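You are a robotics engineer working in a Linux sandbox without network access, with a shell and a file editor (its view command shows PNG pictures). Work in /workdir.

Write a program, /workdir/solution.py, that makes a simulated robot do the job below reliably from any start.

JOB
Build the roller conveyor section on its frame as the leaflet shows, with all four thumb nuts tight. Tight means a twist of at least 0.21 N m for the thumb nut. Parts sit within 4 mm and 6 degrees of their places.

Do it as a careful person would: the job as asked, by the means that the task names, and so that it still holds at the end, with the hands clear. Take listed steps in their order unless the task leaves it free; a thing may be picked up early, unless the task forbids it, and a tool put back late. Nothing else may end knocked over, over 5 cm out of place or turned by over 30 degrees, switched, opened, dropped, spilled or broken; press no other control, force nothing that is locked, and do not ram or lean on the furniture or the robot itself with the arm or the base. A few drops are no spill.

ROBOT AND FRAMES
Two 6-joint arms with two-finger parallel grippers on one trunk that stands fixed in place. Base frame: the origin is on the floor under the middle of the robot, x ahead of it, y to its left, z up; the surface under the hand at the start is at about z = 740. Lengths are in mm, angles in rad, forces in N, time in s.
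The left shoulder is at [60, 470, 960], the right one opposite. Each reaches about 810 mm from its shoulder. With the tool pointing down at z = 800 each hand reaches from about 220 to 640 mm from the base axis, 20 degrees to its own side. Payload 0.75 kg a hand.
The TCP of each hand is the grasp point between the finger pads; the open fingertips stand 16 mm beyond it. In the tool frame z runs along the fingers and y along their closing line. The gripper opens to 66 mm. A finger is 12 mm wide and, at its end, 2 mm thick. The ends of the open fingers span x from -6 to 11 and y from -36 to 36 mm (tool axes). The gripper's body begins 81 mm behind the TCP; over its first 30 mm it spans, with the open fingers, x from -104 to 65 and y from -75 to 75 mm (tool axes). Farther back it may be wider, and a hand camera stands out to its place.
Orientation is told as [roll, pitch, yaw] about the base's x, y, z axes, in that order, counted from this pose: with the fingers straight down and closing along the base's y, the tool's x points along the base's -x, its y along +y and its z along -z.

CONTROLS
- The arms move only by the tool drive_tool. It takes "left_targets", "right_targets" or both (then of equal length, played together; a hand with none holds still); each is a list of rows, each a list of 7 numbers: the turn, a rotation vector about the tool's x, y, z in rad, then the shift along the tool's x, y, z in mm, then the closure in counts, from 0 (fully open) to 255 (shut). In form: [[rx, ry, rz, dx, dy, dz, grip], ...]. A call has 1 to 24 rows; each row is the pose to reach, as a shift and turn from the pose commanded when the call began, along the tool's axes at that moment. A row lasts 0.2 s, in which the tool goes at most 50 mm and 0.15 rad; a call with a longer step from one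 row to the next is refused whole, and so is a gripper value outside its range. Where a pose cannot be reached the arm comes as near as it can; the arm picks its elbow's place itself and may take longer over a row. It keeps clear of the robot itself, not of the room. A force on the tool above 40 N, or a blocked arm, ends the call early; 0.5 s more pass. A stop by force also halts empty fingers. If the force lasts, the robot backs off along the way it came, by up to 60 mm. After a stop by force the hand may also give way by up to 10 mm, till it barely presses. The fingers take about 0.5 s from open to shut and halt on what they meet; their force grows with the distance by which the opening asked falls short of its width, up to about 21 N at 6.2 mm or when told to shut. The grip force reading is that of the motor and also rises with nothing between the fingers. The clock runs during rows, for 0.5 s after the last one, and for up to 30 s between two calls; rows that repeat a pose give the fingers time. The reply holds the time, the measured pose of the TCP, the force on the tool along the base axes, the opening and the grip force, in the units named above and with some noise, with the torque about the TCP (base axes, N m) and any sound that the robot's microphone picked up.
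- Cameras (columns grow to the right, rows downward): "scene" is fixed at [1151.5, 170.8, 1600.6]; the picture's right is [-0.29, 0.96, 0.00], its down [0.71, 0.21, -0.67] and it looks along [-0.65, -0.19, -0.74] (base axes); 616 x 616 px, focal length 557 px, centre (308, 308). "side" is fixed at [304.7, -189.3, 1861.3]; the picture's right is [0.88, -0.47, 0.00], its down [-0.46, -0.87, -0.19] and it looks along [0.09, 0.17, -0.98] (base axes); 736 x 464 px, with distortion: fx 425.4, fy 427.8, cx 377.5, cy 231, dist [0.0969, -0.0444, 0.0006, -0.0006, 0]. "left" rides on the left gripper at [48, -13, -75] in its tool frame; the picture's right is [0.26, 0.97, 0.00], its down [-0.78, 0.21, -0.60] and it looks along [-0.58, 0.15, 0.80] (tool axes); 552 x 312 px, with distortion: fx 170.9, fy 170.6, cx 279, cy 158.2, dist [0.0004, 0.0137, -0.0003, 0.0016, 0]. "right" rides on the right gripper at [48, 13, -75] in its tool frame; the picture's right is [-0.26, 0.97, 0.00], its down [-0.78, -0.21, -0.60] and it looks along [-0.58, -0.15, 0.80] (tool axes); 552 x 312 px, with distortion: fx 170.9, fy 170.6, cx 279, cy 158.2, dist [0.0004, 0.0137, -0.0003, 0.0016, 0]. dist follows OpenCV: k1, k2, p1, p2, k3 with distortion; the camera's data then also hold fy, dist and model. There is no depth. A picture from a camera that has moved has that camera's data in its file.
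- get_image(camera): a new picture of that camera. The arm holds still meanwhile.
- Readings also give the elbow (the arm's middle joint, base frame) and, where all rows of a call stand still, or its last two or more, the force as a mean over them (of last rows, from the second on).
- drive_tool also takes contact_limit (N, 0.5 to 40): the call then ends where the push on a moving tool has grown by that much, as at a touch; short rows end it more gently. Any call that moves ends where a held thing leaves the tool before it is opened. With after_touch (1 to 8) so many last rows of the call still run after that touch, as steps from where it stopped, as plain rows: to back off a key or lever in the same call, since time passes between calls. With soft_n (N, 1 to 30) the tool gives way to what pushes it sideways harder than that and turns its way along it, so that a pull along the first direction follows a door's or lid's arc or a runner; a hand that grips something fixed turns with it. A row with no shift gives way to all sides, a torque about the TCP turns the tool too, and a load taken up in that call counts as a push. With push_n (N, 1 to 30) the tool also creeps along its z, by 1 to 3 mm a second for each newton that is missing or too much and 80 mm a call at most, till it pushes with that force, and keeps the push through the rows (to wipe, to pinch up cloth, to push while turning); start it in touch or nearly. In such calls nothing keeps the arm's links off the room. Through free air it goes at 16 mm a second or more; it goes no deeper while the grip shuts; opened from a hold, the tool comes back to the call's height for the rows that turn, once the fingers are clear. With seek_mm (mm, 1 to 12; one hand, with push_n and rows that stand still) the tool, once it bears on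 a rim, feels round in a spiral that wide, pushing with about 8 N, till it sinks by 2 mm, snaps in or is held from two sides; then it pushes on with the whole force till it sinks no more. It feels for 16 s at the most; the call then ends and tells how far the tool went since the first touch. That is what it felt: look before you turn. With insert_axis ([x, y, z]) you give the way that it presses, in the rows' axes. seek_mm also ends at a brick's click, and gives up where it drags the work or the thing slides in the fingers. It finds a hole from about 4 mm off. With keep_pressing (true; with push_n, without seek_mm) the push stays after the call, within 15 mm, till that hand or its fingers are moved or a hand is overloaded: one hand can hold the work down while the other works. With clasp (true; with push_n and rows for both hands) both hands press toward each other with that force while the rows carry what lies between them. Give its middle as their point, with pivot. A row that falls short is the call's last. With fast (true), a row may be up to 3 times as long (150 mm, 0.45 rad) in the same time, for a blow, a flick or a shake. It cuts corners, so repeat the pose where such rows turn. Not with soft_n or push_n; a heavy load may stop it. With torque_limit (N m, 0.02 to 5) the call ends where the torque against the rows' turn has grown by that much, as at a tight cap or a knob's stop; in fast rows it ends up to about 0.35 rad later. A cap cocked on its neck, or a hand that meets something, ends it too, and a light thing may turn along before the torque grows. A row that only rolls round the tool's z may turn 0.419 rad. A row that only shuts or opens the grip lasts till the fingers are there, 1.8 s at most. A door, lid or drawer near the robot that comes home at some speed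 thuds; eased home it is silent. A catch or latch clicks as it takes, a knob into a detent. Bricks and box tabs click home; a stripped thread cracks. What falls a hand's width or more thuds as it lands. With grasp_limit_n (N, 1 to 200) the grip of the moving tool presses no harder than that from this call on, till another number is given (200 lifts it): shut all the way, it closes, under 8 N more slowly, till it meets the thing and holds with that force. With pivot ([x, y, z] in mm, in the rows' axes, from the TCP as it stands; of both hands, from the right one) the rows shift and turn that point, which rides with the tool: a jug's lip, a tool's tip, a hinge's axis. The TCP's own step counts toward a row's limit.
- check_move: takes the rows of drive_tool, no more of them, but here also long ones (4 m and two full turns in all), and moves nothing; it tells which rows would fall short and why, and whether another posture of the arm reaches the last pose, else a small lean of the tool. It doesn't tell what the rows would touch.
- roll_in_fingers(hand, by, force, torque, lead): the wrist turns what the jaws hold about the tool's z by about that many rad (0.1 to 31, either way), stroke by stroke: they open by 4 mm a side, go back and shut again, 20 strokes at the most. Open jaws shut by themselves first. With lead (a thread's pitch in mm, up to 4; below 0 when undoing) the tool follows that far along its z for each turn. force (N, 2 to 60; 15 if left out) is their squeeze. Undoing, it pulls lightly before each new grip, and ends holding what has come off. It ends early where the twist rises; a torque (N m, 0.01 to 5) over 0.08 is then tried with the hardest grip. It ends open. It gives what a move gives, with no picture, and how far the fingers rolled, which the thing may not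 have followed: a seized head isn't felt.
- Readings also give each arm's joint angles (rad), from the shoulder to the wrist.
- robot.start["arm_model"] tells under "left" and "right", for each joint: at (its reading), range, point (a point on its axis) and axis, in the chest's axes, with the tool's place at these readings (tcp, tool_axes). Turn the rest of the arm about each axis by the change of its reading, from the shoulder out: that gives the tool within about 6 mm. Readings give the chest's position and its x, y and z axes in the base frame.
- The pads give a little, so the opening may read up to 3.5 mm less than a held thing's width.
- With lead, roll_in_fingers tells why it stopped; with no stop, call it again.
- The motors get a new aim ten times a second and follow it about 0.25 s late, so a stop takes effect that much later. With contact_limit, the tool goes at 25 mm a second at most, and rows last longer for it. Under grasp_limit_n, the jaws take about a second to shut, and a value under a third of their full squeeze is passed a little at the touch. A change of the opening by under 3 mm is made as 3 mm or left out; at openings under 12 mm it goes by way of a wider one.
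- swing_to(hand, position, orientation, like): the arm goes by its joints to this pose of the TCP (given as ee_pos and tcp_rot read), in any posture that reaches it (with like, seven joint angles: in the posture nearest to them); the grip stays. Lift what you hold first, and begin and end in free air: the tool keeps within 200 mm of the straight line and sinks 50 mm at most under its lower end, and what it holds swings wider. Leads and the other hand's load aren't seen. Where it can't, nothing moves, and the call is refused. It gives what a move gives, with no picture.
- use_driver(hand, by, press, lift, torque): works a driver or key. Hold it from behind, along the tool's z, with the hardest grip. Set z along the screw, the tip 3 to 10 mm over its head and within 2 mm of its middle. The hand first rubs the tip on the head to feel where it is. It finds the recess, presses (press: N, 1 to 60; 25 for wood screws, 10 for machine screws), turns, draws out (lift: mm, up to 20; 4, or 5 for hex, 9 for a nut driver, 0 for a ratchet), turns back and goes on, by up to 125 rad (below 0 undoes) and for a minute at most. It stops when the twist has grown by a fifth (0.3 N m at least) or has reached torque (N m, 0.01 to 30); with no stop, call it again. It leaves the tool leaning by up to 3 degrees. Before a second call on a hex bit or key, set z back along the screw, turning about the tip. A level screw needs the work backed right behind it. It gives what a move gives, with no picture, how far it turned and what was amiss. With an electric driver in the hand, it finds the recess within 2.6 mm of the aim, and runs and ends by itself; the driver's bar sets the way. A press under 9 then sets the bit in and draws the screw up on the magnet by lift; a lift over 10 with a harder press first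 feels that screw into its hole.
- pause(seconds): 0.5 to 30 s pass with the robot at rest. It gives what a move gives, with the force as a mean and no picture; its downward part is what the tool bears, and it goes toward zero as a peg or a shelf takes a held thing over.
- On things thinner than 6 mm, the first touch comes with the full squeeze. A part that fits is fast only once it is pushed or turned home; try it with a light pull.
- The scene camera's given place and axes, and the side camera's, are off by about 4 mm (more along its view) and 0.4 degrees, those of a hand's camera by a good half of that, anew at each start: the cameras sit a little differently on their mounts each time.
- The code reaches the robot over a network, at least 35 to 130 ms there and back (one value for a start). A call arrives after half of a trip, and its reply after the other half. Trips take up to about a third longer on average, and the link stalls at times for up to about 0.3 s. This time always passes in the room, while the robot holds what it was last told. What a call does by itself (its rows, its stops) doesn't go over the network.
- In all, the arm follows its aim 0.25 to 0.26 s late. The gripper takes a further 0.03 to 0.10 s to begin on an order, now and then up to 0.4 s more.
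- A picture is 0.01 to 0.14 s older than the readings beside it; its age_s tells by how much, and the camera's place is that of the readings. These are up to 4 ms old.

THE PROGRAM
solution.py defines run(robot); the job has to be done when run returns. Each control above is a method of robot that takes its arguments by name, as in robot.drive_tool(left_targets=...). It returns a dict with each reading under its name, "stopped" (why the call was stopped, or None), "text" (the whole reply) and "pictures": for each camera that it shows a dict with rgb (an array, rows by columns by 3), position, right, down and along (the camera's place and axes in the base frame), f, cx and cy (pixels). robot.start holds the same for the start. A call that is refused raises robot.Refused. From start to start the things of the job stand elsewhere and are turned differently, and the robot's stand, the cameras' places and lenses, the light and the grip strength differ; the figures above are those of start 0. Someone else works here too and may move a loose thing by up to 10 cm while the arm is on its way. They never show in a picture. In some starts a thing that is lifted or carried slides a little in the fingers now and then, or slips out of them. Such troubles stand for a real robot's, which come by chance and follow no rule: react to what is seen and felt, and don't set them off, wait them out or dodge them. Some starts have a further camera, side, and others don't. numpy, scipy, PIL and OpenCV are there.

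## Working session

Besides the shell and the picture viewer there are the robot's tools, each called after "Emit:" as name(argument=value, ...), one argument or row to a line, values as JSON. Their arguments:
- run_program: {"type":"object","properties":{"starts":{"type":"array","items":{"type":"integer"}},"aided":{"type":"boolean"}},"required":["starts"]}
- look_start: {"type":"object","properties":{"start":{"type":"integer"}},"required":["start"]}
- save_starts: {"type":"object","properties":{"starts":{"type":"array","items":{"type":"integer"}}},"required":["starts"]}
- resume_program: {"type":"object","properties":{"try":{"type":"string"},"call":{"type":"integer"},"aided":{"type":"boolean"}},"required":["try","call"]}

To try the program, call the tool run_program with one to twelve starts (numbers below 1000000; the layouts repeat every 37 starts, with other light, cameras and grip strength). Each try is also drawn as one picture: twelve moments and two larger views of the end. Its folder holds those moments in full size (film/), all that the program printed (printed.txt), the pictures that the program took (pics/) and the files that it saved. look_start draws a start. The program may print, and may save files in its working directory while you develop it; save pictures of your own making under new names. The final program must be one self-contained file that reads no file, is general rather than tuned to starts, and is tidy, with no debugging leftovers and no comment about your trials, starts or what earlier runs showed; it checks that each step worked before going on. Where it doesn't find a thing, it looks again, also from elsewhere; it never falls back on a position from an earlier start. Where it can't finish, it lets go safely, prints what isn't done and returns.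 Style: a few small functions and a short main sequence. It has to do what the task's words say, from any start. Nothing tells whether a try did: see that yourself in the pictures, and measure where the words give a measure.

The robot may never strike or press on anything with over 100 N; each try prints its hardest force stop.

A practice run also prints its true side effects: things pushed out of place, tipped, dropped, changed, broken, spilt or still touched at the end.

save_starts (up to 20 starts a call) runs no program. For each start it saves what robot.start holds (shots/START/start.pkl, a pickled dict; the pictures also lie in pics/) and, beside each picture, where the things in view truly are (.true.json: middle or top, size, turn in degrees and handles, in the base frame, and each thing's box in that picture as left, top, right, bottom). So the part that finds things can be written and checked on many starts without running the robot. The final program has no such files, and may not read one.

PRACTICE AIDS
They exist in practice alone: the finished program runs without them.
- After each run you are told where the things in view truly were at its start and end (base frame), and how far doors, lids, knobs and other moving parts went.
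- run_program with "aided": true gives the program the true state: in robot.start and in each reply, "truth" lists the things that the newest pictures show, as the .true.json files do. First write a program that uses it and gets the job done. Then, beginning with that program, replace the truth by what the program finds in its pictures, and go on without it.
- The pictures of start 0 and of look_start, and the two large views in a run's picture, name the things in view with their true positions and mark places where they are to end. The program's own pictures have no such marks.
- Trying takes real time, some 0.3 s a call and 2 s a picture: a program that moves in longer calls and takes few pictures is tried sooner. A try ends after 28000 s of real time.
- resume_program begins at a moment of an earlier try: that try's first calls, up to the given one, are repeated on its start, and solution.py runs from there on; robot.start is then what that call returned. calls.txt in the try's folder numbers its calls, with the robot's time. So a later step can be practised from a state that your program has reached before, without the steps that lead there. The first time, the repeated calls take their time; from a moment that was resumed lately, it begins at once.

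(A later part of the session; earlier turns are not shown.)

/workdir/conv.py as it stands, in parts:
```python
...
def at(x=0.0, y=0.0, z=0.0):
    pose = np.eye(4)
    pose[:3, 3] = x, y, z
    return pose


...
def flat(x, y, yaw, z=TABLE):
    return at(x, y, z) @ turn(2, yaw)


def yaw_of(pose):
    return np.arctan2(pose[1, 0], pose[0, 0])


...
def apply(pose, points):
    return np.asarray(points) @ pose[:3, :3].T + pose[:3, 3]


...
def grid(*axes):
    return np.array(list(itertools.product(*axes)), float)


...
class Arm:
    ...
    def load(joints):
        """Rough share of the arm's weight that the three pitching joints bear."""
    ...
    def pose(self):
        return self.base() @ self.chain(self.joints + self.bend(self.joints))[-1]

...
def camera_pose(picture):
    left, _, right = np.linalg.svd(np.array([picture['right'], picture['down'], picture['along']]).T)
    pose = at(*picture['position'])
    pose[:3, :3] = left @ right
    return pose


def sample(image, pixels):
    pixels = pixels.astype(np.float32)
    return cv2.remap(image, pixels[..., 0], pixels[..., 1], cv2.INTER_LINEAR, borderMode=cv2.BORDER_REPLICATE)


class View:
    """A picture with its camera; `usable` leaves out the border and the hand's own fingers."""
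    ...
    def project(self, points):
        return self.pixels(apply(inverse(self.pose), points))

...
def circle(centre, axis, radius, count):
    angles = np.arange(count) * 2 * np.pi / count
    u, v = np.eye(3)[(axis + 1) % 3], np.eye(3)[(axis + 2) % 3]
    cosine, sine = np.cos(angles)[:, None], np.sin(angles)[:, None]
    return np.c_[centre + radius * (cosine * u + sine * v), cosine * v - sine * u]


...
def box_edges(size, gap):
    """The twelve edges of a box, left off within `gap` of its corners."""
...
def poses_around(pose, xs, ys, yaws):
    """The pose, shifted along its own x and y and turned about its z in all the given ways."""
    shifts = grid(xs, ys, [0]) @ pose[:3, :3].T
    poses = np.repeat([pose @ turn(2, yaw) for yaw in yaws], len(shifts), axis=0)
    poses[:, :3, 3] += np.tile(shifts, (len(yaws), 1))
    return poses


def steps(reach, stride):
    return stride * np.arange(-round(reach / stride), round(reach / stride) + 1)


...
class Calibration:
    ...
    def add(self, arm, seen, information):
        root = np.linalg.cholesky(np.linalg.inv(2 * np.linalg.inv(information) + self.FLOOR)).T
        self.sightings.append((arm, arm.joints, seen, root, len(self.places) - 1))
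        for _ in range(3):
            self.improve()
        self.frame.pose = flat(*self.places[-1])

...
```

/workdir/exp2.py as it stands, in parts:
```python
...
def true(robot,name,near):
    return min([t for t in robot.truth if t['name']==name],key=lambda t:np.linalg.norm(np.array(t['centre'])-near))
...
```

```bash
cd /workdir; grep -e TROUBLE -e slide -e STOP -e 'TRUTH conveyor' runs/049_start64/log.txt | cut -c1-150; echo; grep -e TROUBLE -e slide -e STOP -e 'TRUTH conveyor' runs/049_start67/log.txt | cut -c1-150; echo;  grep -e TROUBLE -e slide -e STOP -e 'TRUTH conveyor' -e FIT -e move runs/049_start66/log.txt | cut -c1-150
```

```text
173 slide [420.  84.] [ 0.   0.  -0.1  1.1  0.3  0. ] (32.90 32.80)
457 slide [420. -24.] [ 0.   0.  -0.5  1.7 -3.7  0. ] (33.00 32.80)
458 slide [420. -24.] [ 0.   0.  -0.5  1.4 -1.5  0. ] (33.00 32.80)
459 slide [420. -24.] [ 0.   0.  -0.5  1.3 -0.8  0. ] (33.10 32.80)
460 slide [420. -24.] [ 0.   0.  -0.5  0.8  0.   0. ] (33.10 32.80)
525 slide [420. -90.] [ 0.   0.  -0.5  1.5 -2.6  0. ] (32.90 32.80)
526 slide [420. -90.] [ 0.   0.  -0.5  1.8 -1.   0. ] (33.00 32.80)
527 slide [420. -90.] [ 0.   0.  -0.5  1.6 -0.7  0. ] (33.00 32.80)
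528 slide [420. -90.] [ 0.   0.  -0.4  1.4  0.1  0. ] (33.20 32.80)
832 slide [420.  42.] [ 0.   0.  -0.   5.1  5.4  0. ] (32.90 32.90)
833 slide [420.  42.] [ 0.   0.  -0.   4.8  3.9  0. ] (33.00 33.00)
834 slide [420.  42.] [ 0.   0.  -0.1  4.5  2.2  0. ] (33.00 33.00)
835 slide [420.  42.] [ 0.   0.  -0.2  4.1  1.   0. ] (33.00 33.20)
952 STOP drive_tool stopped in row 6 (right hand): the force on the tool passed its limit at 40 N (the reading
952 TROUBLE the arms were stopped: stopped in row 6 (right hand): the force on the tool passed its limit at 40 N (the readings are from after the stop
1014 STOP drive_tool stopped in row 6 (right hand): the force on the tool passed its limit at 40 N (the reading
1014 TROUBLE the arms were stopped: stopped in row 6 (right hand): the force on the tool passed its limit at 40 N (the readings are from after the sto
1070 STOP drive_tool stopped in row 6 (left hand): the force on the tool passed its limit at 41 N (the readings
1070 TROUBLE the arms were stopped: stopped in row 6 (left hand): the force on the tool passed its limit at 41 N (the readings are from after the stop
1143 STOP drive_tool stopped in row 6 (right hand): the force on the tool passed its limit at 40 N (the reading
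1143 TROUBLE the arms were stopped: stopped in row 6 (right hand): the force on the tool passed its limit at 40 N (the readings are from after the sto
1219 STOP drive_tool stopped in row 6 (left hand): the force on the tool passed its limit at 40 N (the readings
1219 TROUBLE the arms were stopped: stopped in row 6 (left hand): the force on the tool passed its limit at 40 N (the readings are from after the stop
1253 STOP drive_tool stopped in row 6 (left hand): the force on the tool passed its limit at 40 N (the readings
1253 TROUBLE the arms were stopped: stopped in row 6 (left hand): the force on the tool passed its limit at 40 N (the readings are from after the stop

111 TROUBLE the thumb nut has been moved
204 slide [385. -18.] [ 0.   0.   0.2 -1.8  1.8  0. ] (33.00 33.00)
205 slide [385. -18.] [ 0.   0.   0.1 -0.5  0.9  0. ] (33.00 33.00)
574 TRUTH conveyor frame [385. -33. 777.] -89.00 0
574 STOP drive_tool stopped in row 8 (right hand): the held thing left the tool; the commanded pose is now the
574 TROUBLE the arms were stopped: stopped in row 8 (right hand): the held thing left the tool; the commanded pose is now the measured one
631 TRUTH conveyor frame [384. -74. 777.] -89.00 0
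631 STOP drive_tool stopped in row 13 (right hand): the held thing left the tool; the commanded pose is now th
631 TROUBLE the arms were stopped: stopped in row 13 (right hand): the held thing left the tool; the commanded pose is now the measured one
693 STOP drive_tool stopped in row 2 (right hand): it sank and bears again, or is held from two sides; the com
964 slide [385.   0.] [0.  0.  0.7 0.3 5.8 0. ] (33.00 33.00)
965 slide [385.   0.] [0.  0.  0.7 0.4 2.1 0. ] (33.00 33.30)
966 slide [385.   0.] [0.  0.  0.3 0.5 0.3 0. ] (33.00 33.30)
1048 TRUTH conveyor frame [384.  -2. 777.] -90.00 0
1107 slide [548.6 -51.3] [ 0.   0.  -0.4  5.4 -0.9  0. ] (33.00 33.00)

61 move thumb nut [241.5 283.  748.5] [430.  540.  748.5] left 2.08
82 move thumb nut [233.4 212.4 748.5] [400.  640.  748.5] left 2.74
87 TROUBLE the thumb nut is not where it was
113 move thumb nut [233.2 211.5 748.5] [400.  640.  748.5] left 2.73
121 TROUBLE the thumb nut has been moved
147 move thumb nut [230.3 311.  748.5] [400.  640.  748.5] left 3.41
166 move thumb nut [297.7 122.5 748.5] [ 420.  -350.   748.5] right 4.34
190 move thumb nut [240.1 131.  748.5] [250.    0.  748.5] left 2.18
209 move thumb nut [251.1  -2.3 748.5] [ 440.  -440.   748.5] right 1.09
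230 FIT steel roller [  0. -65.] left 1.6 0.00 [3.5 0.  6. ]
267 FIT steel roller [ 0. 35.] left 1.0 0.00 [3.5 0.  6. ]
296 FIT steel roller [ 0. 85.] left 0.8 0.00 [3.5 0.  6. ]
323 FIT steel roller [  0. 135.] left 1.4 0.00 [3.5 0.  6. ]
352 FIT brake roller [   0. -115.] left 4.5 14.00 [3.  0.  6.1]
385 FIT brake roller [  0. -15.] left 1.3 0.00 [3.5 0.  6. ]
415 FIT end stop [   0. -152.] right 1.6 7.00 [ 7.2  0.  37.8]
454 FIT guide bar [-89.   0.] right 17.3 30.00 [ 5.5  0.  11.5]
518 slide [385.  12.] [ 0.   0.  -0.8 -2.7 -2.   0. ] (33.00 33.00)
519 slide [385.  12.] [ 0.   0.  -0.4 -1.1 -0.4  0. ] (33.00 33.00)
531 FIT guide bar [89.  0.] right 11.4 25.00 [ 5.2  0.  11.6]
544 TRUTH conveyor leaflet [510. 287. 804.] -99.00 117
556 TRUTH conveyor leaflet [526. 284. 827.] -101.00 94
557 TRUTH conveyor leaflet [529. 284. 825.] -101.00 95
558 TRUTH conveyor leaflet [565. 274. 821.] -109.00 97
559 TRUTH conveyor leaflet [571. 267. 816.] -107.00 99
561 TRUTH conveyor frame [376.   4. 777.] -93.00 0
561 TRUTH conveyor leaflet [571. 257. 815.] -107.00 100
561 STOP drive_tool stopped in row 6 (right hand): the arm was blocked; the commanded pose is now the measured
561 TROUBLE the right arm was stopped: stopped in row 6 (right hand): the arm was blocked; the commanded pose is now the measured one
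562 TRUTH conveyor leaflet [568. 259. 810.] -106.00 106
562 STOP drive_tool stopped in row 3 (right hand): the force on the tool passed its limit at 40 N (the reading
562 TROUBLE the right arm was stopped: stopped in row 3 (right hand): the force on the tool passed its limit at 40 N (the readings are from after the 
563 TRUTH conveyor frame [374.   0. 777.] -94.00 0
563 TRUTH conveyor leaflet [568. 256. 805.] -104.00 114
563 STOP drive_tool stopped in row 5 (right hand): the force on the tool passed its limit at 40 N (the reading
563 TROUBLE the right arm was stopped: stopped in row 5 (right hand): the force on the tool passed its limit at 40 N (the readings are from after the 
564 TRUTH conveyor frame [372.  -4. 777.] -96.00 0
564 TRUTH conveyor leaflet [574. 250. 808.] -104.00 108
564 STOP drive_tool stopped in row 5 (right hand): the force on the tool passed its limit at 40 N (the reading
564 TROUBLE the right arm was stopped: stopped in row 5 (right hand): the force on the tool passed its limit at 40 N (the readings are from after the 
565 STOP drive_tool stopped in row 4 (right hand): the force on the tool passed its limit at 40 N (the reading
565 TROUBLE the right arm was stopped: stopped in row 4 (right hand): the force on the tool passed its limit at 40 N (the readings are from after the 
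566 STOP drive_tool stopped in row 4 (right hand): the force on the tool passed its limit at 40 N (the reading
566 TROUBLE the right arm was stopped: stopped in row 4 (right hand): the force on the tool passed its limit at 40 N (the readings are from after the 
567 TRUTH conveyor frame [365. -13. 777.] -99.00 0
567 TRUTH conveyor leaflet [584. 243. 807.] -102.00 106
567 STOP drive_tool stopped in row 6 (right hand): the arm was blocked; the commanded pose is now the measured
567 TROUBLE the right arm was stopped: stopped in row 6 (right hand): the arm was blocked; the commanded pose is now the measured one
568 STOP drive_tool stopped in row 3 (right hand): the force on the tool passed its limit at 40 N (the reading
568 TROUBLE the right arm was stopped: stopped in row 3 (right hand): the force on the tool passed its limit at 40 N (the readings are from after the 
569 TRUTH conveyor leaflet [591. 236. 808.] -102.00 102
569 STOP drive_tool stopped in row 6 (right hand): the held thing left the tool; the commanded pose is now the
569 TROUBLE the right arm was stopped: stopped in row 6 (right hand): the held thing left the tool; the commanded pose is now the measured one
581 TROUBLE the frame is not where it was
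```

View /workdir/runs/049_start66/film.png

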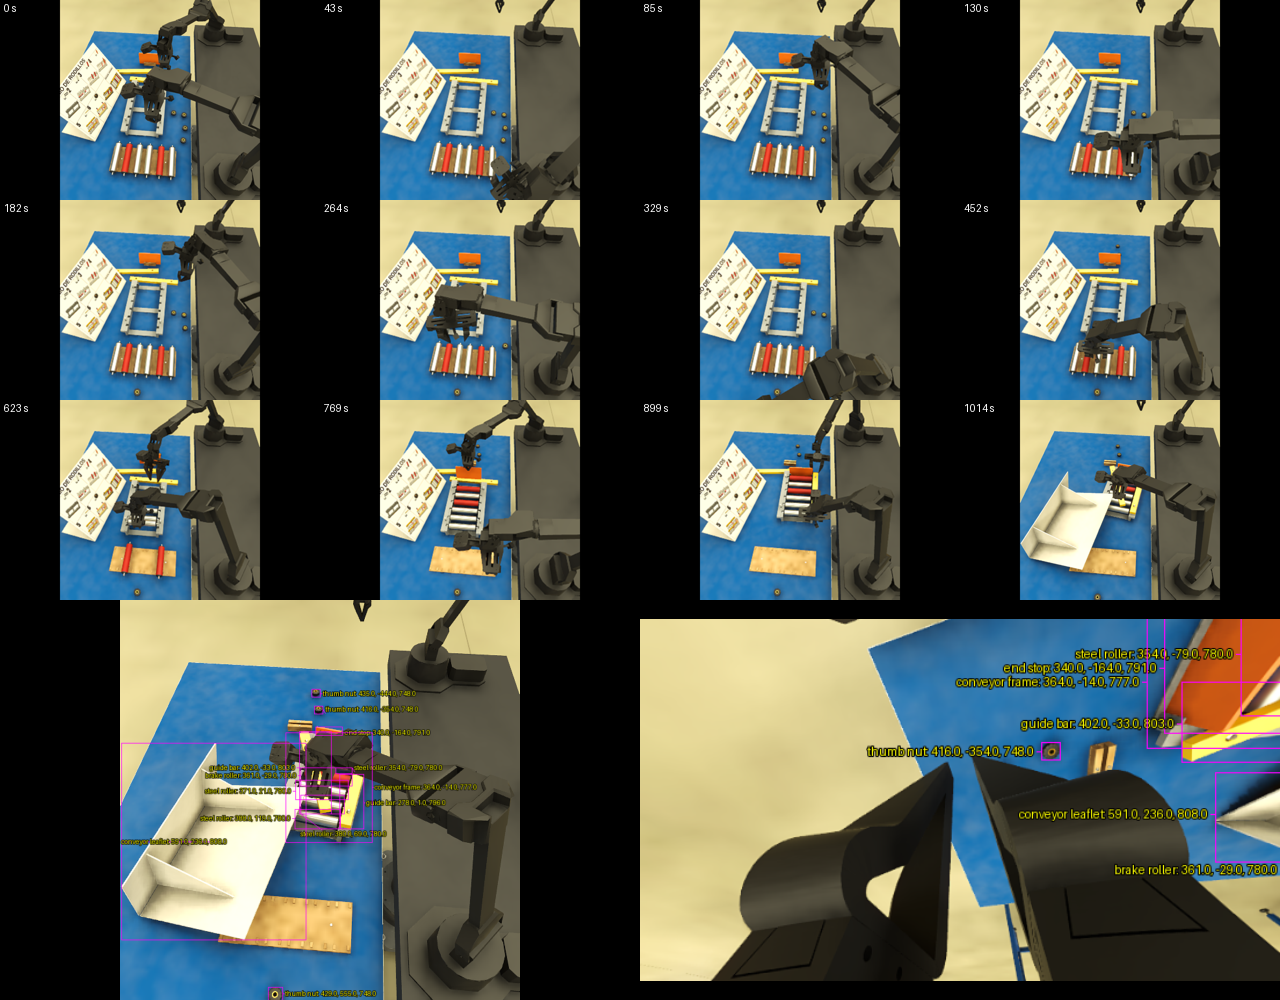

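```bash
cd /workdir; grep -h 'leaflet' runs/049_start66/log.txt | head; awk '$1>=520 && $1<=562' runs/049_start66/forces.txt | cut -c1-200;  awk '$1>=520 && $1<=562' runs/049_start66/log.txt | grep -v -e seated| cut -c1-150; cat sheet.py
```

```text
544 TRUTH conveyor leaflet [510. 287. 804.] -99.00 117
556 TRUTH conveyor leaflet [526. 284. 827.] -101.00 94
557 TRUTH conveyor leaflet [529. 284. 825.] -101.00 95
558 TRUTH conveyor leaflet [565. 274. 821.] -109.00 97
559 TRUTH conveyor leaflet [571. 267. 816.] -107.00 99
561 TRUTH conveyor leaflet [571. 257. 815.] -107.00 100
562 TRUTH conveyor leaflet [568. 259. 810.] -106.00 106
563 TRUTH conveyor leaflet [568. 256. 805.] -104.00 114
564 TRUTH conveyor leaflet [574. 250. 808.] -104.00 108
567 TRUTH conveyor leaflet [584. 243. 807.] -102.00 106
520 drive l 4 p [296. 176. 794.] F [ 3.  6. 14.] M [ 0.2  0.3 -0.3] w 33.0 q [ 0.75  0.32  2.21  0.7   0.44 -1.38]
520 drive r 4 p [ 291. -165.  791.] F [-13. -10.  14.] M [ 0.  -0.2 -0. ] w 33.0 q [ 0.79  0.35  2.17  0.62  0.46 -1.43]
521 drive l 2 p [296. 176. 794.] F [0. 1. 1.] M [-0.1  0.  -0. ] w 33.0 q [ 0.75  0.32  2.21  0.7   0.44 -1.37]
522 drive l 3 p [295. 176. 794.] F [ 1.  1. -3.] M [ 0.   0.1 -0. ] w 66.0 q [ 0.75  0.32  2.21  0.69  0.44 -1.36]
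523 drive l 6 p [295. 190. 832.] F [ 7. -6. -7.] M [-0.1 -0.3  0.2] w 66.0 q [ 0.72  0.19  2.23  0.57  0.54 -1.26]
524 drive r 2 p [ 290. -165.  790.] F [-1.  3. -2.] M [0.2 0.  0. ] w 33.0 q [ 0.79  0.35  2.17  0.62  0.47 -1.42]
525 drive r 3 p [ 292. -165.  791.] F [ 0.  2. -1.] M [-0.1  0.1  0.1] w 66.0 q [ 0.78  0.35  2.17  0.62  0.47 -1.43]
526 drive r 6 p [ 295. -186.  828.] F [ 5.  6. -6.] M [ 0.1 -0.2 -0.1] w 66.0 q [ 0.74  0.22  2.2   0.52  0.56 -1.34]
527 drive r 6 p [ 300. -189.  912.] F [ 0. -0. -8.] M [ 0.2 -0.2 -0.1] w 66.0 q [ 0.73  0.03  2.1   0.34  0.82 -1.12]
528 swing r 0 p [ 293. -485. 1019.] F [ 2. -0. -7.] M [ 0.1 -0.3 -0. ] w 66.0 q [-0.02 -0.37  2.08 -0.05  1.48 -0.08]
529 drive l 6 p [294. 191. 916.] F [ 1. -0. -8.] M [-0.2 -0.2  0.1] w 66.0 q [ 0.72 -0.    2.13  0.39  0.81 -1.04]
530 drive l 19 p [254.  83. 959.] F [-3.  8. -2.] M [-0.2  0.  -0. ] w 66.0 q [ 1.18  0.08  1.87 -0.21  0.84  1.23]
532 swing l 0 p [ 304.  475. 1024.] F [10.  0.  1.] M [ 0.1 -0.3  0. ] w 66.0 q [-0.03 -0.36  2.06  0.01  1.46  0.  ]
533 drive r 12 p [ 457. -192.  910.] F [-8. -8.  1.] M [-0.2  0.2 -0.2] w 66.0 q [ 0.73  0.32  1.73 -0.4   0.8   0.77]
534 drive r 5 p [ 456. -193.  834.] F [1. 3. 5.] M [-0.2  0.2 -0.2] w 66.0 q [ 0.72  0.44  1.81 -0.51  0.6   0.9 ]
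536 drive r 8 p [ 538. -188.  808.] F [-11.  -8.   1.] M [ 0.2 -0.2  0.1] w 46.0 q [ 0.62  0.68  1.48 -0.4   0.66  0.7 ]
537 drive r 4 p [ 544. -182.  786.] F [-10.  -8.   4.] M [-0.2  0.2 -0.1] w 46.0 q [ 0.62  0.74  1.44 -0.42  0.64  0.72]
539 drive r 5 p [ 559. -185.  759.] F [-11.  -7.   4.] M [-0.1  0.2 -0.2] w 46.0 q [ 0.6   0.83  1.38 -0.42  0.6   0.71]
540 drive r 2 p [ 557. -179.  760.] F [-4. -4. -2.] M [ 0.2 -0.2  0.1] w 46.0 q [ 0.61  0.83  1.37 -0.42  0.61  0.71]
541 drive r 3 p [ 557. -179.  760.] F [ 3.  2. -0.] M [-0.1 -0.1 -0.1] w 29.5 q [ 0.61  0.83  1.37 -0.42  0.61  0.71]
542 drive r 6 p [ 556. -181.  794.] F [-1. -0. -8.] M [ 0.2 -0.2  0.1] w 29.5 q [ 0.61  0.76  1.37 -0.38  0.68  0.67]
543 drive r 7 p [ 556. -183.  910.] F [ 2.  2. -7.] M [-0.1  0.   0. ] w 29.5 q [ 0.61  0.59  1.26 -0.3   0.97  0.55]
544 drive r 20 p [466.   1. 902.] F [-16. -17.  -3.] M [ 0.1 -0.3 -0.1] w 29.5 q [ 0.78  0.88  0.74  0.27  1.27 -0.92]
545 drive r 3 p [472.   9. 865.] F [-0. -2.  2.] M [-0.3  0.2  0.1] w 29.5 q [ 0.78  0.95  0.73  0.28  1.19 -0.94]
546 drive r 3 p [475.   5. 847.] F [3. 4. 4.] M [-0.3  0.1  0.1] w 29.5 q [ 0.77  0.97  0.76  0.29  1.17 -0.96]
547 drive l 12 p [440. 196. 963.] F [-10.   6.  -2.] M [ 0.1  0.2 -0.2] w 66.0 q [ 0.41  0.24  1.7   0.65  1.01 -0.81]
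550 drive r 3 p [473.   8. 840.] F [-13. -15.   2.] M [-0.   0.2  0.1] w 29.5 q [ 0.78  0.98  0.75  0.28  1.15 -0.95]
551 drive r 2 p [473.   9. 840.] F [-16. -17.   0.] M [ 0.2 -0.3 -0.1] w 29.5 q [ 0.78  0.99  0.75  0.28  1.15 -0.95]
552 drive r 2 p [473.  10. 840.] F [-6. -7.  2.] M [ 0.1 -0.1 -0. ] w 29.5 q [ 0.78  0.99  0.75  0.28  1.15 -0.95]
553 drive r 2 p [473.  10. 840.] F [-9. -9.  1.] M [ 0.1 -0.2 -0.1] w 29.5 q [ 0.78  0.99  0.75  0.28  1.15 -0.96]
554 drive r 2 p [473.  10. 840.] F [6. 4. 4.] M [-0.   0.2  0.1] w 29.5 q [ 0.78  0.99  0.75  0.28  1.15 -0.96]
555 drive r 2 p [471.  10. 840.] F [-6. -7.  2.] M [-0.1 -0.   0. ] w 29.5 q [ 0.78  0.99  0.74  0.29  1.17 -0.96]
556 drive r 7 p [474.   9. 828.] F [5. 2. 8.] M [ 0.1  0.3 -0.1] w 29.5 q [ 0.78  1.    0.77  0.3   1.12 -0.96]
557 drive r 7 p [476.   8. 824.] F [-2. -8. 13.] M [-0.2  0.3 -0.2] w 29.5 q [ 0.77  1.    0.78  0.3   1.1  -0.96]
558 drive r 2 p [478.   8. 819.] F [12.  5.  9.] M [-0.1 -0.1 -0.4] w 29.5 q [ 0.77  0.98  0.85  0.33  1.02 -0.99]
559 drive r 7 p [469.   8. 824.] F [  9.   6. -15.] M [ 0.3 -0.2  0.3] w 29.5 q [ 0.78  0.98  0.82  0.31  1.08 -1.  ]
560 swing l 0 p [ 304.  474. 1024.] F [ 9. -0.  2.] M [-0.  -0.3  0. ] w 66.0 q [-0.04 -0.36  2.05  0.02  1.46 -0.01]
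561 drive r 6 p [452.  -3. 831.] F [ 4.  5. -2.] M [-0.3  0.2  0.1] w 29.8 q [ 0.79  0.98  0.77  0.26  1.25 -0.97]
562 drive r 6 p [449.  -3. 831.] F [-6. -4. -3.] M [-0.2  0.2  0.1] w 29.8 q [ 0.79  0.98  0.77  0.26  1.25 -0.98]
531 FIT guide bar [89.  0.] right 11.4 25.00 [ 5.2  0.  11.6]
535 sight guide bar 1.00 [ 0.  -0.   0.   0.2 -0.1  0.3]
538 still guide bar 1.00 [ 0.  -0.  -0.   0.5 -0.2 -0.1]
544 TRUTH thumb nut [422. 519. 757.] 103.00 131
544 TRUTH conveyor leaflet [510. 287. 804.] -99.00 117
549 slip? (0.93 92) (0.93 92) [-0.1 -0.1 -0.4 -0.9  0.1 -2.3] [ 0.  -0.5  0.2  0.4 -0.3 -0.9]
549 held False (0.37 23) [-0.1 -0.5 -0.2 -0.4 -0.1 -2.6] [0.7 0.5 0.1 0.6 0.1 0.9]
555 line [-0.2 -0.1 34.8] 0.74
556 TRUTH thumb nut [429. 555. 748.] -117.00 0
556 TRUTH conveyor leaflet [526. 284. 827.] -101.00 94
556 lower 18.00 [ 2.9 -0.9 23.1]
557 TRUTH conveyor leaflet [529. 284. 825.] -101.00 95
557 lower 6.50 [ 5.1 -1.5 19.1]
558 TRUTH conveyor leaflet [565. 274. 821.] -109.00 97
558 seek [ 7.7 -1.1 14.1]
559 TRUTH conveyor leaflet [571. 267. 816.] -107.00 99
561 TRUTH steel roller [383. 139. 780.] 87.00 90
561 TRUTH steel roller [379.  40. 780.] -93.00 90
561 TRUTH steel roller [373. -60. 780.] 87.00 90
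561 TRUTH brake roller [374. -11. 780.] 87.00 90
561 TRUTH steel roller [382.  89. 780.] 87.00 90
561 TRUTH brake roller [ 370. -111.  780.] 87.00 90
561 TRUTH end stop [ 369. -148.  791.] -93.00 0
561 TRUTH guide bar [288.   9. 796.] 87.00 0
561 TRUTH conveyor frame [376.   4. 777.] -93.00 0
561 TRUTH conveyor leaflet [571. 257. 815.] -107.00 100
561 STOP drive_tool stopped in row 6 (right hand): the arm was blocked; the commanded pose is now the measured
561 TROUBLE the right arm was stopped: stopped in row 6 (right hand): the arm was blocked; the commanded pose is now the measured one
562 TRUTH conveyor leaflet [568. 259. 810.] -106.00 106
562 STOP drive_tool stopped in row 3 (right hand): the force on the tool passed its limit at 40 N (the reading
562 TROUBLE the right arm was stopped: stopped in row 3 (right hand): the force on the tool passed its limit at 40 N (the readings are from after the 
import sys,glob,cv2,numpy as np
d=sorted(glob.glob('/workdir/runs/%s*'%sys.argv[1]))[-1]; fs=sorted(glob.glob(d+'/o*.jpg')); a=[int(x) for x in sys.argv[2:]]
lo,n=a[0],(a[1] if len(a)>1 else 6)
fs=[f for f in fs if int(f[-8:-4])>=lo][:n] if len(a)<3 else [f for f in fs if int(f[-8:-4]) in a]
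ims=[cv2.imread(f) for f in fs]
if len(ims)%2: ims.append(ims[0]*0)
cv2.imwrite('/workdir/v/g.png',np.vstack([np.hstack(ims[i:i+2]) for i in range(0,len(ims),2)]))
```

```bash
cd /workdir; ls shots | tr '\n' ' '; ls shots/1; python3 - <<'E'
import json,glob,numpy as np
first=True
for s in sorted(glob.glob('shots/*'),key=lambda p:int(p.split('/')[1])):
    T={}
    for f in glob.glob(s+'/**/*.true.json',recursive=True):
        d=json.load(open(f)); d=d if isinstance(d,list) else d.get('things',d)
        for t in d: T.setdefault(t['name'],[]).append(t)
    L=T.get('conveyor leaflet',[None])[0]; F=T['conveyor frame'][0]
    if L and first: print(L); first=False
    bars={(tuple(b['centre'][:2]),b['yaw']) for b in T['guide bar']}
    print(s[6:],F['centre'][:2],(np.subtract(L['centre'],F['centre']),L['yaw'],L.get('size')) if L else None,bars)
E
```

```text
0 1 10 11 12 13 14 15 16 17 18 19 2 20 21 22 23 24 25 26 27 28 29 3 30 31 32 33 34 35 36 37 38 39 4 5 6 7 8 9 pics
start.pkl
0 [500.0, 50.0] None {((557.0, -414.0), -177.0), ((720.0, -232.0), 3.0)}
1 [600.0, 50.0] None {((607.0, -439.0), -15.0), ((591.0, -230.0), 3.0)}
2 [550.0, -50.0] None {((544.0, -286.0), -1.0), ((544.0, -354.0), -177.0)}
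3 [500.0, 50.0] None {((584.0, -268.0), 0.0), ((459.0, -168.0), -1.0)}
4 [600.0, -50.0] None {((639.0, -369.0), -3.0), ((590.0, -257.0), 1.0)}
5 [500.0, 50.0] None {((464.0, -249.0), 0.0), ((489.0, -180.0), 3.0)}
6 [500.0, 0.0] None {((440.0, -310.0), 1.0), ((460.0, -220.0), -4.0)}
7 [550.0, 0.0] None {((498.0, -303.0), 2.0), ((561.0, -213.0), 2.0)}
8 [550.0, -50.0] None {((535.0, -342.0), 2.0), ((487.0, -273.0), 5.0)}
{'name': 'conveyor leaflet', 'centre': [762.0, 2.0, 873.0], 'size': [420.0, 193.0, 265.0], 'yaw': -88.0, 'tilt': 0, 'foot_top_z': [740.0, 1005.0], 'box': [220, 6, 416, 203]}
9 [500.0, 0.0] (array([262.,   2.,  96.]), -88.0, [420.0, 193.0, 265.0]) {((459.0, -219.0), 4.0), ((471.0, -304.0), -5.0)}
10 [450.0, 100.0] (array([289.,  24.,  96.]), -86.0, [420.0, 193.0, 265.0]) {((429.0, -184.0), -4.0), ((483.0, -393.0), -154.0)}
11 [500.0, 50.0] None {((448.0, -169.0), 1.0), ((481.0, -252.0), -10.0)}
12 [500.0, 50.0] None {((477.0, -275.0), 179.0), ((421.0, -179.0), 10.0)}Traceback (most recent call last):
  File "<stdin>", line 8, in <module>
KeyError: 'conveyor frame'
```

View /workdir/start0/pics/000_scene.png

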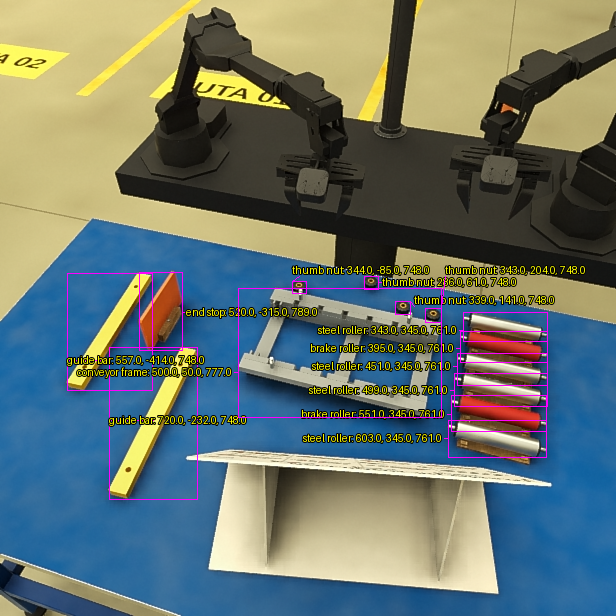

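```bash
cd /workdir; cat > leaf.py <<'E'
import pickle,glob,json,sys,numpy as np,cv2
from conv import *
np.set_printoptions(precision=1,suppress=True,linewidth=170)
def load(s):
    st=pickle.load(open(f'shots/{s}/start.pkl','rb')); return st
def ray(v,u,z):
    d=v.pose[:3,:3]@np.r_[(np.array(u)-v.centre)/v.focal,1]; return v.pose[:3,3]+d*(z-v.pose[2,3])/d[2]
if __name__=='__main__':
    p=load(0)['pictures']['scene']; v=View(p,camera_pose(p))
    for u,z in(((187,458),1005),((551,484),1005),((207,566),740),((497,593),740),((226,466),740)): print(ray(v,u,z))
    ims=[]
    for s in (9,10):
        p=load(s)['pictures']['scene']; v=View(p,camera_pose(p)); im=p['rgb'][:,:,::-1].copy()
        c,yaw={9:([762,2],-88),10:([739,124],-86)}[s]; T=flat(*c,np.radians(yaw+90))
        for e in box_edges(np.array([193.,420,265]),1):
            u=v.project(apply(T@at(z=132.5),e[:3])); cv2.circle(im,tuple(u.round().astype(int)),1,(0,0,255),-1)
        ims.append(im)
    cv2.imwrite('v/g.png',np.hstack(ims))
E
python3 leaf.py
```

```text
[ 897.3  -51.1 1005. ]
[ 809.4  354.2 1005. ]
[933.8 -48.3 740. ]
[849.4 362.6 740. ]
[778.9 -81.7 740. ]
```

View /workdir/v/g.png

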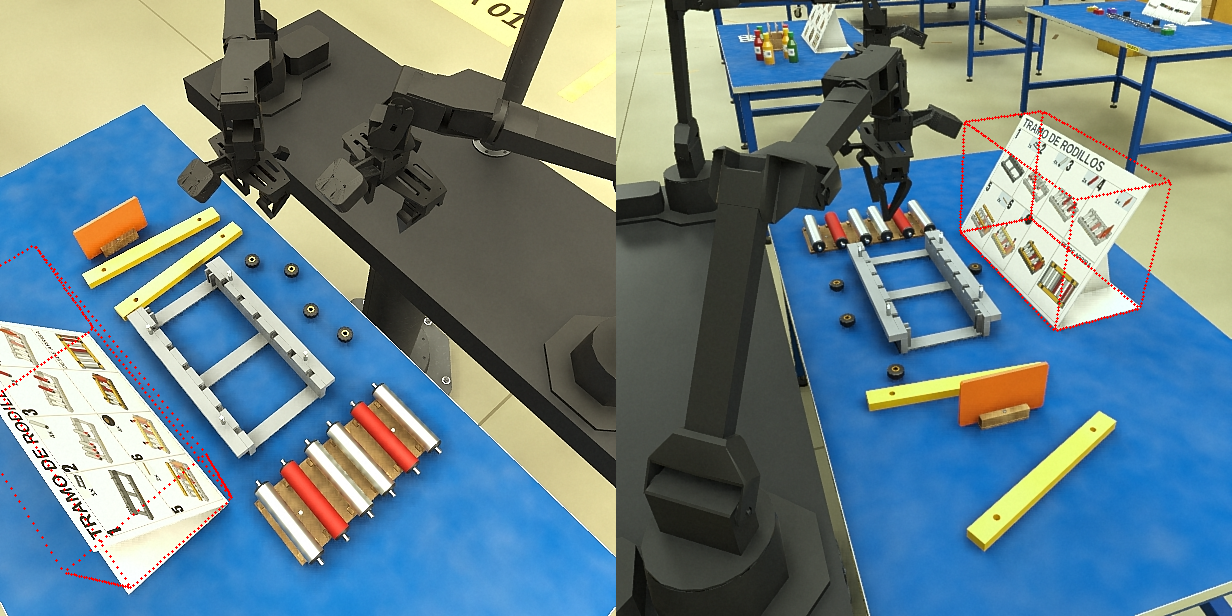

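```bash
cd /workdir; ls runs/049_start66/o*.jpg | head -30 | tr '\n' ' ' | sed 's#runs/049_start66/##g'; python3 - <<'E'
import glob,cv2,numpy as np
fs=sorted(glob.glob('/workdir/runs/049_start66/o*.jpg'))
sel=[fs[k] for k in (0,1,14,15,16,19,20,21)]
ims=[cv2.resize(cv2.imread(f),None,fx=.6,fy=.6,interpolation=cv2.INTER_AREA) for f in sel]
cv2.imwrite('/workdir/v/g.png',np.vstack([np.hstack(ims[i:i+2]) for i in range(0,8,2)]))
E
```

```text
o0004.jpg o0006.jpg o0008.jpg o0012.jpg o0015.jpg o0018.jpg o0021.jpg o0024.jpg o0026.jpg o0030.jpg o0033.jpg o0036.jpg o0039.jpg o0042.jpg o0044.jpg o0046.jpg o0048.jpg o0050.jpg o0053.jpg o0055.jpg o0057.jpg o0059.jpg o0061.jpg o0065.jpg o0069.jpg o0087.jpg o0092.jpg o0094.jpg o0096.jpg o0098.jpg 
```

View /workdir/v/g.png

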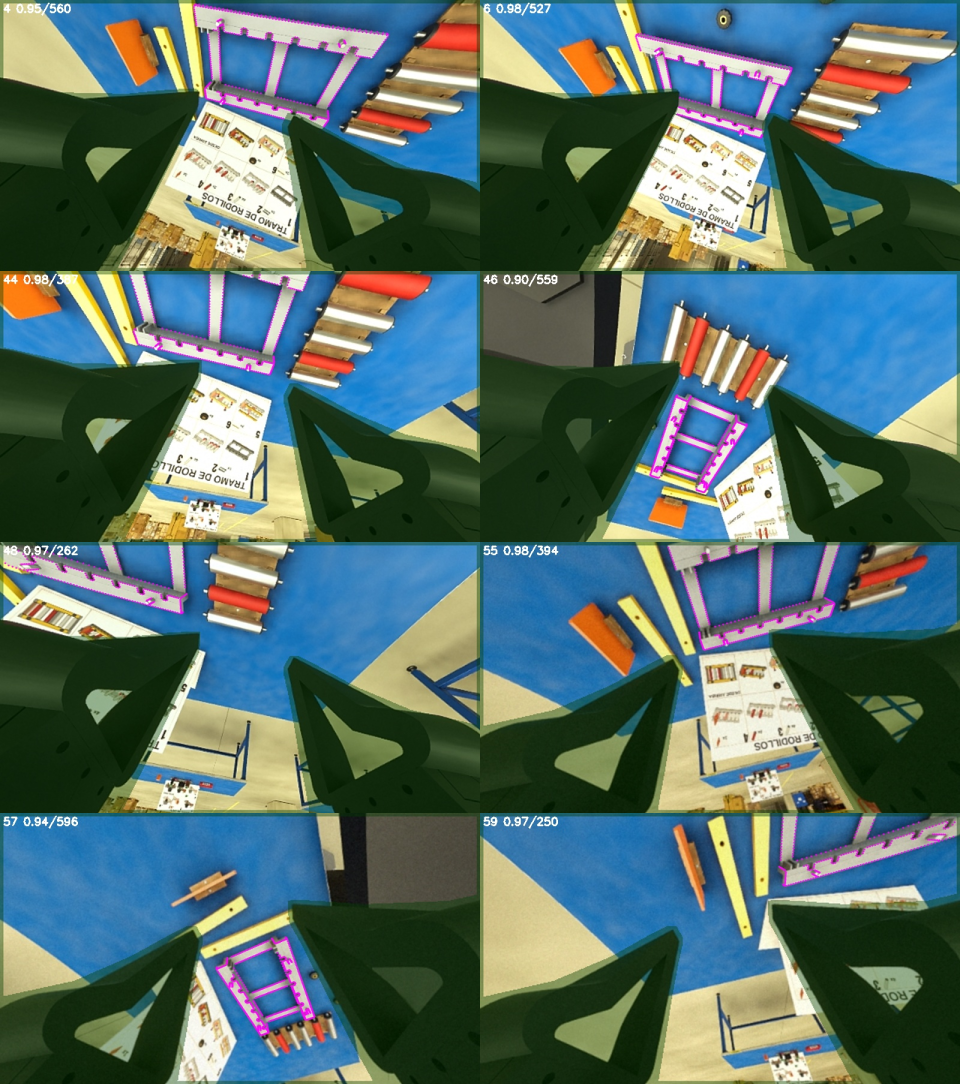

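```bash
cd /workdir; cat > leaf.py <<'E'
import pickle,glob,re,numpy as np,cv2
from conv import *
np.set_printoptions(precision=0,suppress=True,linewidth=170)
def find(cell):
    poses = poses_around(cell.home @ at(190), steps(100, 10), steps(250, 10), steps(0.4, 0.04))
    under=grid([8,25,45],steps(200,20),[0]); around=np.vstack([grid([-10],steps(220,20),[0]),grid([0,15,30,45],[-222,222],[0])])
    def share(points):
        cells=(points@poses[:,:3,:3].transpose(0,2,1)+poses[:,None,:3,3]-cell.CHART[0])/10
        return sample(cell.bare.reshape(-1,141).astype(np.float32),cells[...,1::-1]).mean(1)
    s=share(around)-3*share(under); return poses[s.argmax()],s.max()
seen=set(); ims=[]
for d in sorted(glob.glob('runs/0[34]*'),reverse=True):
    st=int(d.split('start')[1]); fs=sorted(glob.glob(d+'/s*.pkl'),key=lambda f:int(re.findall(r's(\d+)\.pkl',f)[0]))
    if st%37 in seen or not fs or int(re.findall(r's(\d+)\.pkl',fs[0])[0])>120: continue
    try: cell,n=pickle.load(open(fs[0],'rb'))
    except Exception as e: continue
    seen.add(st%37); P,s=find(cell); c=(P@at(96.5))[:2,3]
    print(st,c,'%.0f'%np.degrees(yaw_of(P)),'%.2f'%s,'rel',c-cell.home[:2,3],end=' || ')
    im=cv2.resize(cell.bare.reshape(-1,141).astype(np.uint8)*200,None,fx=2,fy=2,interpolation=0); im=cv2.cvtColor(im,cv2.COLOR_GRAY2BGR)
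    q=(apply(P,[[90,-210,0],[0,-210,0],[0,210,0],[90,210,0]])-cell.CHART[0])/5+.5
    cv2.polylines(im,[q[:,1::-1].round().astype(np.int32)],False,(0,0,255)); cv2.putText(im,str(st),(2,14),0,.5,(0,255,0)); ims.append(im)
while len(ims)%4: ims.append(ims[0]*0)
cv2.imwrite('v/g.png',np.vstack([np.hstack(ims[i:i+4]) for i in range(0,len(ims),4)]))
E
python3 leaf.py
```

```text
67 [850.  79.] -18 0.83 rel [302. 130.] || 66 [737.  98.] -11 0.97 rel [285.  -7.] || 65 [801. -47.] 0 0.99 rel [ 257. -100.] || 64 [873. 117.] -4 0.93 rel [276.  64.] || 63 [803.  22.] 5 0.92 rel [306.  20.] || 62 [865. 108.] -6 0.92 rel [316.   3.] || 61 [762. 170.] 2 0.90 rel [267. 122.] || 60 [862. -46.] 4 0.95 rel [266.   6.] || 59 [804.  62.] 16 0.92 rel [303.   8.] || 57 [879. -26.] -14 0.87 rel [324. -23.] || 56 [822.  41.] -7 0.86 rel [276.  39.] || 55 [821.  52.] 0 0.94 rel [276.  51.] || 54 [800.  75.] -2 0.95 rel [246.  68.] || 53 [913. 110.] 20 0.91 rel [310.  12.] || 52 [819.  26.] -2 0.88 rel [266. -74.] || 51 [848.  45.] 2 0.92 rel [297.  43.] || 49 [747. -64.] 2 0.95 rel [ 247. -116.] || 46 [766.   2.] 2 0.94 rel [266.   3.] || 45 [833. -27.] -9 0.94 rel [285.  16.] || 44 [843.  80.] 5 0.84 rel [296.  79.] || 42 [814.  79.] 2 0.86 rel [306.  25.] || 39 [ 855. -135.] -3 0.98 rel [305. -78.] || 38 [917.  84.] -7 0.94 rel [316.  30.] || 40 [778. -11.] -3 0.96 rel [276. -57.] || 4 [894.  -0.] -12 0.97 rel [295.  50.] || Traceback (most recent call last):
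  File "/workdir/leaf.py", line 13, in <module>
    st=int(d.split('start')[1]); fs=sorted(glob.glob(d+'/s*.pkl'),key=lambda f:int(re.findall(r's(\d+)\.pkl',f)[0]))
                                    ~~~~~~^^^^^^^^^^^^^^^^^^^^^^^^^^^^^^^^^^^^^^^^^^^^^^^^^^^^^^^^^^^^^^^^^^^^^^^^^^
  File "/workdir/leaf.py", line 13, in <lambda>
    st=int(d.split('start')[1]); fs=sorted(glob.glob(d+'/s*.pkl'),key=lambda f:int(re.findall(r's(\d+)\.pkl',f)[0]))
                                                                                   ~~~~~~~~~~~~~~~~~~~~~~~~~~~~^^^
IndexError: list index out of range
```

View /workdir/v/g.png

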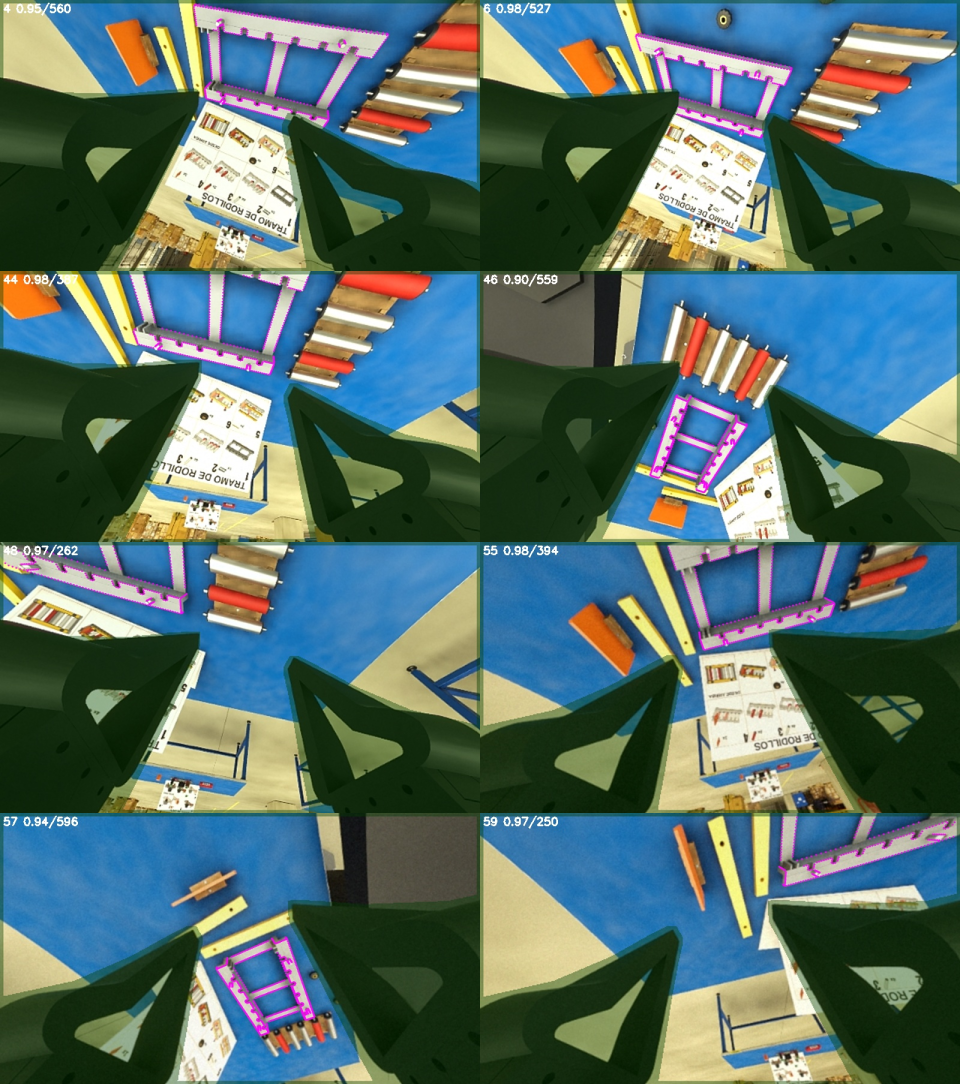

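```bash
cd /workdir; awk '$1>=578 && $1<=600' runs/049_start63/forces.txt | cut -c1-140; grep 'TRUTH thumb' runs/049_start63/log.txt | tail -8; grep 'seated thumb' runs/049_start63/log.txt | head -5; python3 - <<'E'
import glob,cv2,numpy as np
fs=[f for f in sorted(glob.glob('/workdir/runs/049_start63/pics/*right.png'))]
print([f[-14:] for f in fs][-60:])
E
```

```text
578 drive r 6 p [ 295. -202.  868.] F [-1. -0.  1.] M [ 0.2 -0.  -0.1] w 28.8 q [ 0.84  0.18  2.02  0.02  0.93 -2.8 ]
579 drive r 3 p [ 297. -201.  858.] F [1. 0. 4.] M [-0.2  0.3 -0. ] w 28.8 q [ 0.84  0.2   2.03  0.02  0.9  -2.79]
581 drive r 3 p [ 298. -200.  845.] F [1. 1. 5.] M [-0.3  0.2 -0. ] w 28.8 q [ 0.84  0.23  2.04  0.02  0.86 -2.79]
582 drive r 2 p [ 298. -200.  844.] F [1. 1. 5.] M [-0.2  0.2 -0. ] w 28.8 q [ 0.84  0.24  2.04  0.02  0.86 -2.8 ]
583 drive r 11 p [ 302. -204.  834.] F [-0. -2. 16.] M [-0.2  0.4 -0. ] w 28.8 q [ 0.82  0.26  2.05  0.02  0.81 -2.81]
584 drive r 11 p [ 295. -196.  833.] F [ 1.  0. 15.] M [-0.4  0.2  0. ] w 29.1 q [ 0.86  0.26  2.05  0.02  0.8  -2.78]
585 drive r 11 p [ 296. -202.  831.] F [ 1. -3. 17.] M [-0.3  0.3  0. ] w 28.8 q [ 0.84  0.25  2.07  0.02  0.8  -2.8 ]
586 drive r 14 p [ 296. -201.  830.] F [-1. -1. 12.] M [-0.3  0.2  0.1] w 28.8 q [0.84 0.26 2.06 0.02 0.79 2.79]
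587 drive r 2 p [ 296. -200.  830.] F [ 3.  2. -1.] M [-0.2 -0.   0. ] w 28.8 q [0.84 0.26 2.06 0.02 0.79 2.79]
588 drive r 3 p [ 296. -200.  830.] F [ 2.  1. -2.] M [-0.1  0.   0. ] w 42.0 q [0.84 0.26 2.06 0.02 0.79 2.79]
589 drive r 14 p [ 297. -201.  830.] F [ 4.  1. -1.] M [-0.3  0.2 -0. ] w 42.6 q [ 0.84  0.26  2.06  0.02  0.79 -2.79]
590 drive r 2 p [ 298. -200.  831.] F [-5. -8.  4.] M [ 0.1 -0.2  0. ] w 42.3 q [ 0.84  0.26  2.05  0.01  0.81 -2.79]
591 drive r 2 p [ 297. -201.  830.] F [7. 4. 1.] M [-0.2 -0.   0. ] w 42.3 q [ 0.84  0.26  2.06  0.01  0.81 -2.79]
592 drive r 2 p [ 296. -202.  830.] F [-2. -4. -2.] M [ 0.2 -0.3  0.1] w 42.3 q [ 0.84  0.26  2.06  0.02  0.81 -2.79]
593 drive r 2 p [ 298. -200.  831.] F [-2. -6. -0.] M [-0.2  0.1  0. ] w 42.3 q [ 0.84  0.26  2.05  0.02  0.81 -2.78]
594 drive r 2 p [ 296. -203.  829.] F [ 3. -0. -1.] M [ 0.2 -0.2  0. ] w 42.3 q [ 0.84  0.26  2.06  0.02  0.81 -2.79]
595 drive r 2 p [ 297. -200.  831.] F [-3. -8.  2.] M [ 0.1 -0.3  0.1] w 42.3 q [ 0.84  0.26  2.05  0.02  0.82 -2.78]
596 drive r 3 p [ 302. -206.  833.] F [ 3. -9.  5.] M [-0.2 -0.4  0.1] w 22.2 q [ 0.83  0.26  2.05  0.    0.83 -2.78]
597 drive r 14 p [ 301. -197.  839.] F [-0.  2.  1.] M [-0.1  0.1 -0. ] w 0.0 q [0.84 0.25 2.04 0.02 0.82 0.14]
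598 drive r 2 p [ 300. -196.  839.] F [ 4.  3. -4.] M [-0.3  0.2  0.1] w 0.0 q [0.84 0.25 2.04 0.02 0.82 0.14]
599 drive r 3 p [ 301. -196.  839.] F [ 2.  0. -6.] M [ 0.1 -0.1 -0. ] w 12.0 q [0.84 0.25 2.04 0.02 0.81 0.13]
600 drive r 6 p [ 301. -195.  884.] F [ 0.  1. -7.] M [ 0.2 -0.2  0. ] w 12.0 q [0.84 0.15 2.   0.02 0.93 0.12]
588 TRUTH thumb nut [ 299. -192.  817.] 24.00 48
589 TRUTH thumb nut [ 302. -208.  817.] 95.00 52
608 seated thumb nut 0.08 [ 0.   0.   0.  -0.1  0.9 -1. ] [383.4 -89.6]
610 seated thumb nut 0.04 [-0.   0.1 -0.   1.9  0.5 -0.9] [383.3 -89.5]
612 seated thumb nut 0.00 [ 0. -0.  0.  0. -0.  0.] [383.2 -89.5]
615 seated thumb nut 0.29 [-0.1 -0.1 -0.  -0.   0.6  0.1] [383.2 -89.6]
617 seated thumb nut 0.07 [ 0.  -0.  -0.  -0.3 -0.4 -0.4] [383.3 -89.8]
['/583_right.png', '/586_right.png', '/600_right.png', '/620_right.png', '/625_right.png', '/634_right.png', '/671_right.png', '/673_right.png', '/675_right.png', '/689_right.png', '/691_right.png', '/693_right.png', '/695_right.png', '/697_right.png', '/700_right.png', '/703_right.png', '/718_right.png', '/720_right.png', '/722_right.png', '/736_right.png', '/738_right.png', '/741_right.png', '/743_right.png', '/745_right.png', '/748_right.png', '/751_right.png', '/765_right.png', '/767_right.png', '/769_right.png', '/784_right.png', '/786_right.png', '/788_right.png', '/790_right.png', '/792_right.png', '/806_right.png', '/808_right.png', '/810_right.png', '/812_right.png', '/814_right.png', '/829_right.png', '/831_right.png', '/833_right.png', '/835_right.png', '/837_right.png', '/859_right.png', '/861_right.png', '/863_right.png', '/865_right.png', '/867_right.png', '/881_right.png', '/883_right.png', '/885_right.png', '/887_right.png', '/889_right.png', '/904_right.png', '/906_right.png', '/908_right.png',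 '/910_right.png', '/912_right.png', '/922_right.png']
```

```bash
cd /workdir; python3 sheet.py 049_start63 580 644 647 571
```

```text
(no output)
```

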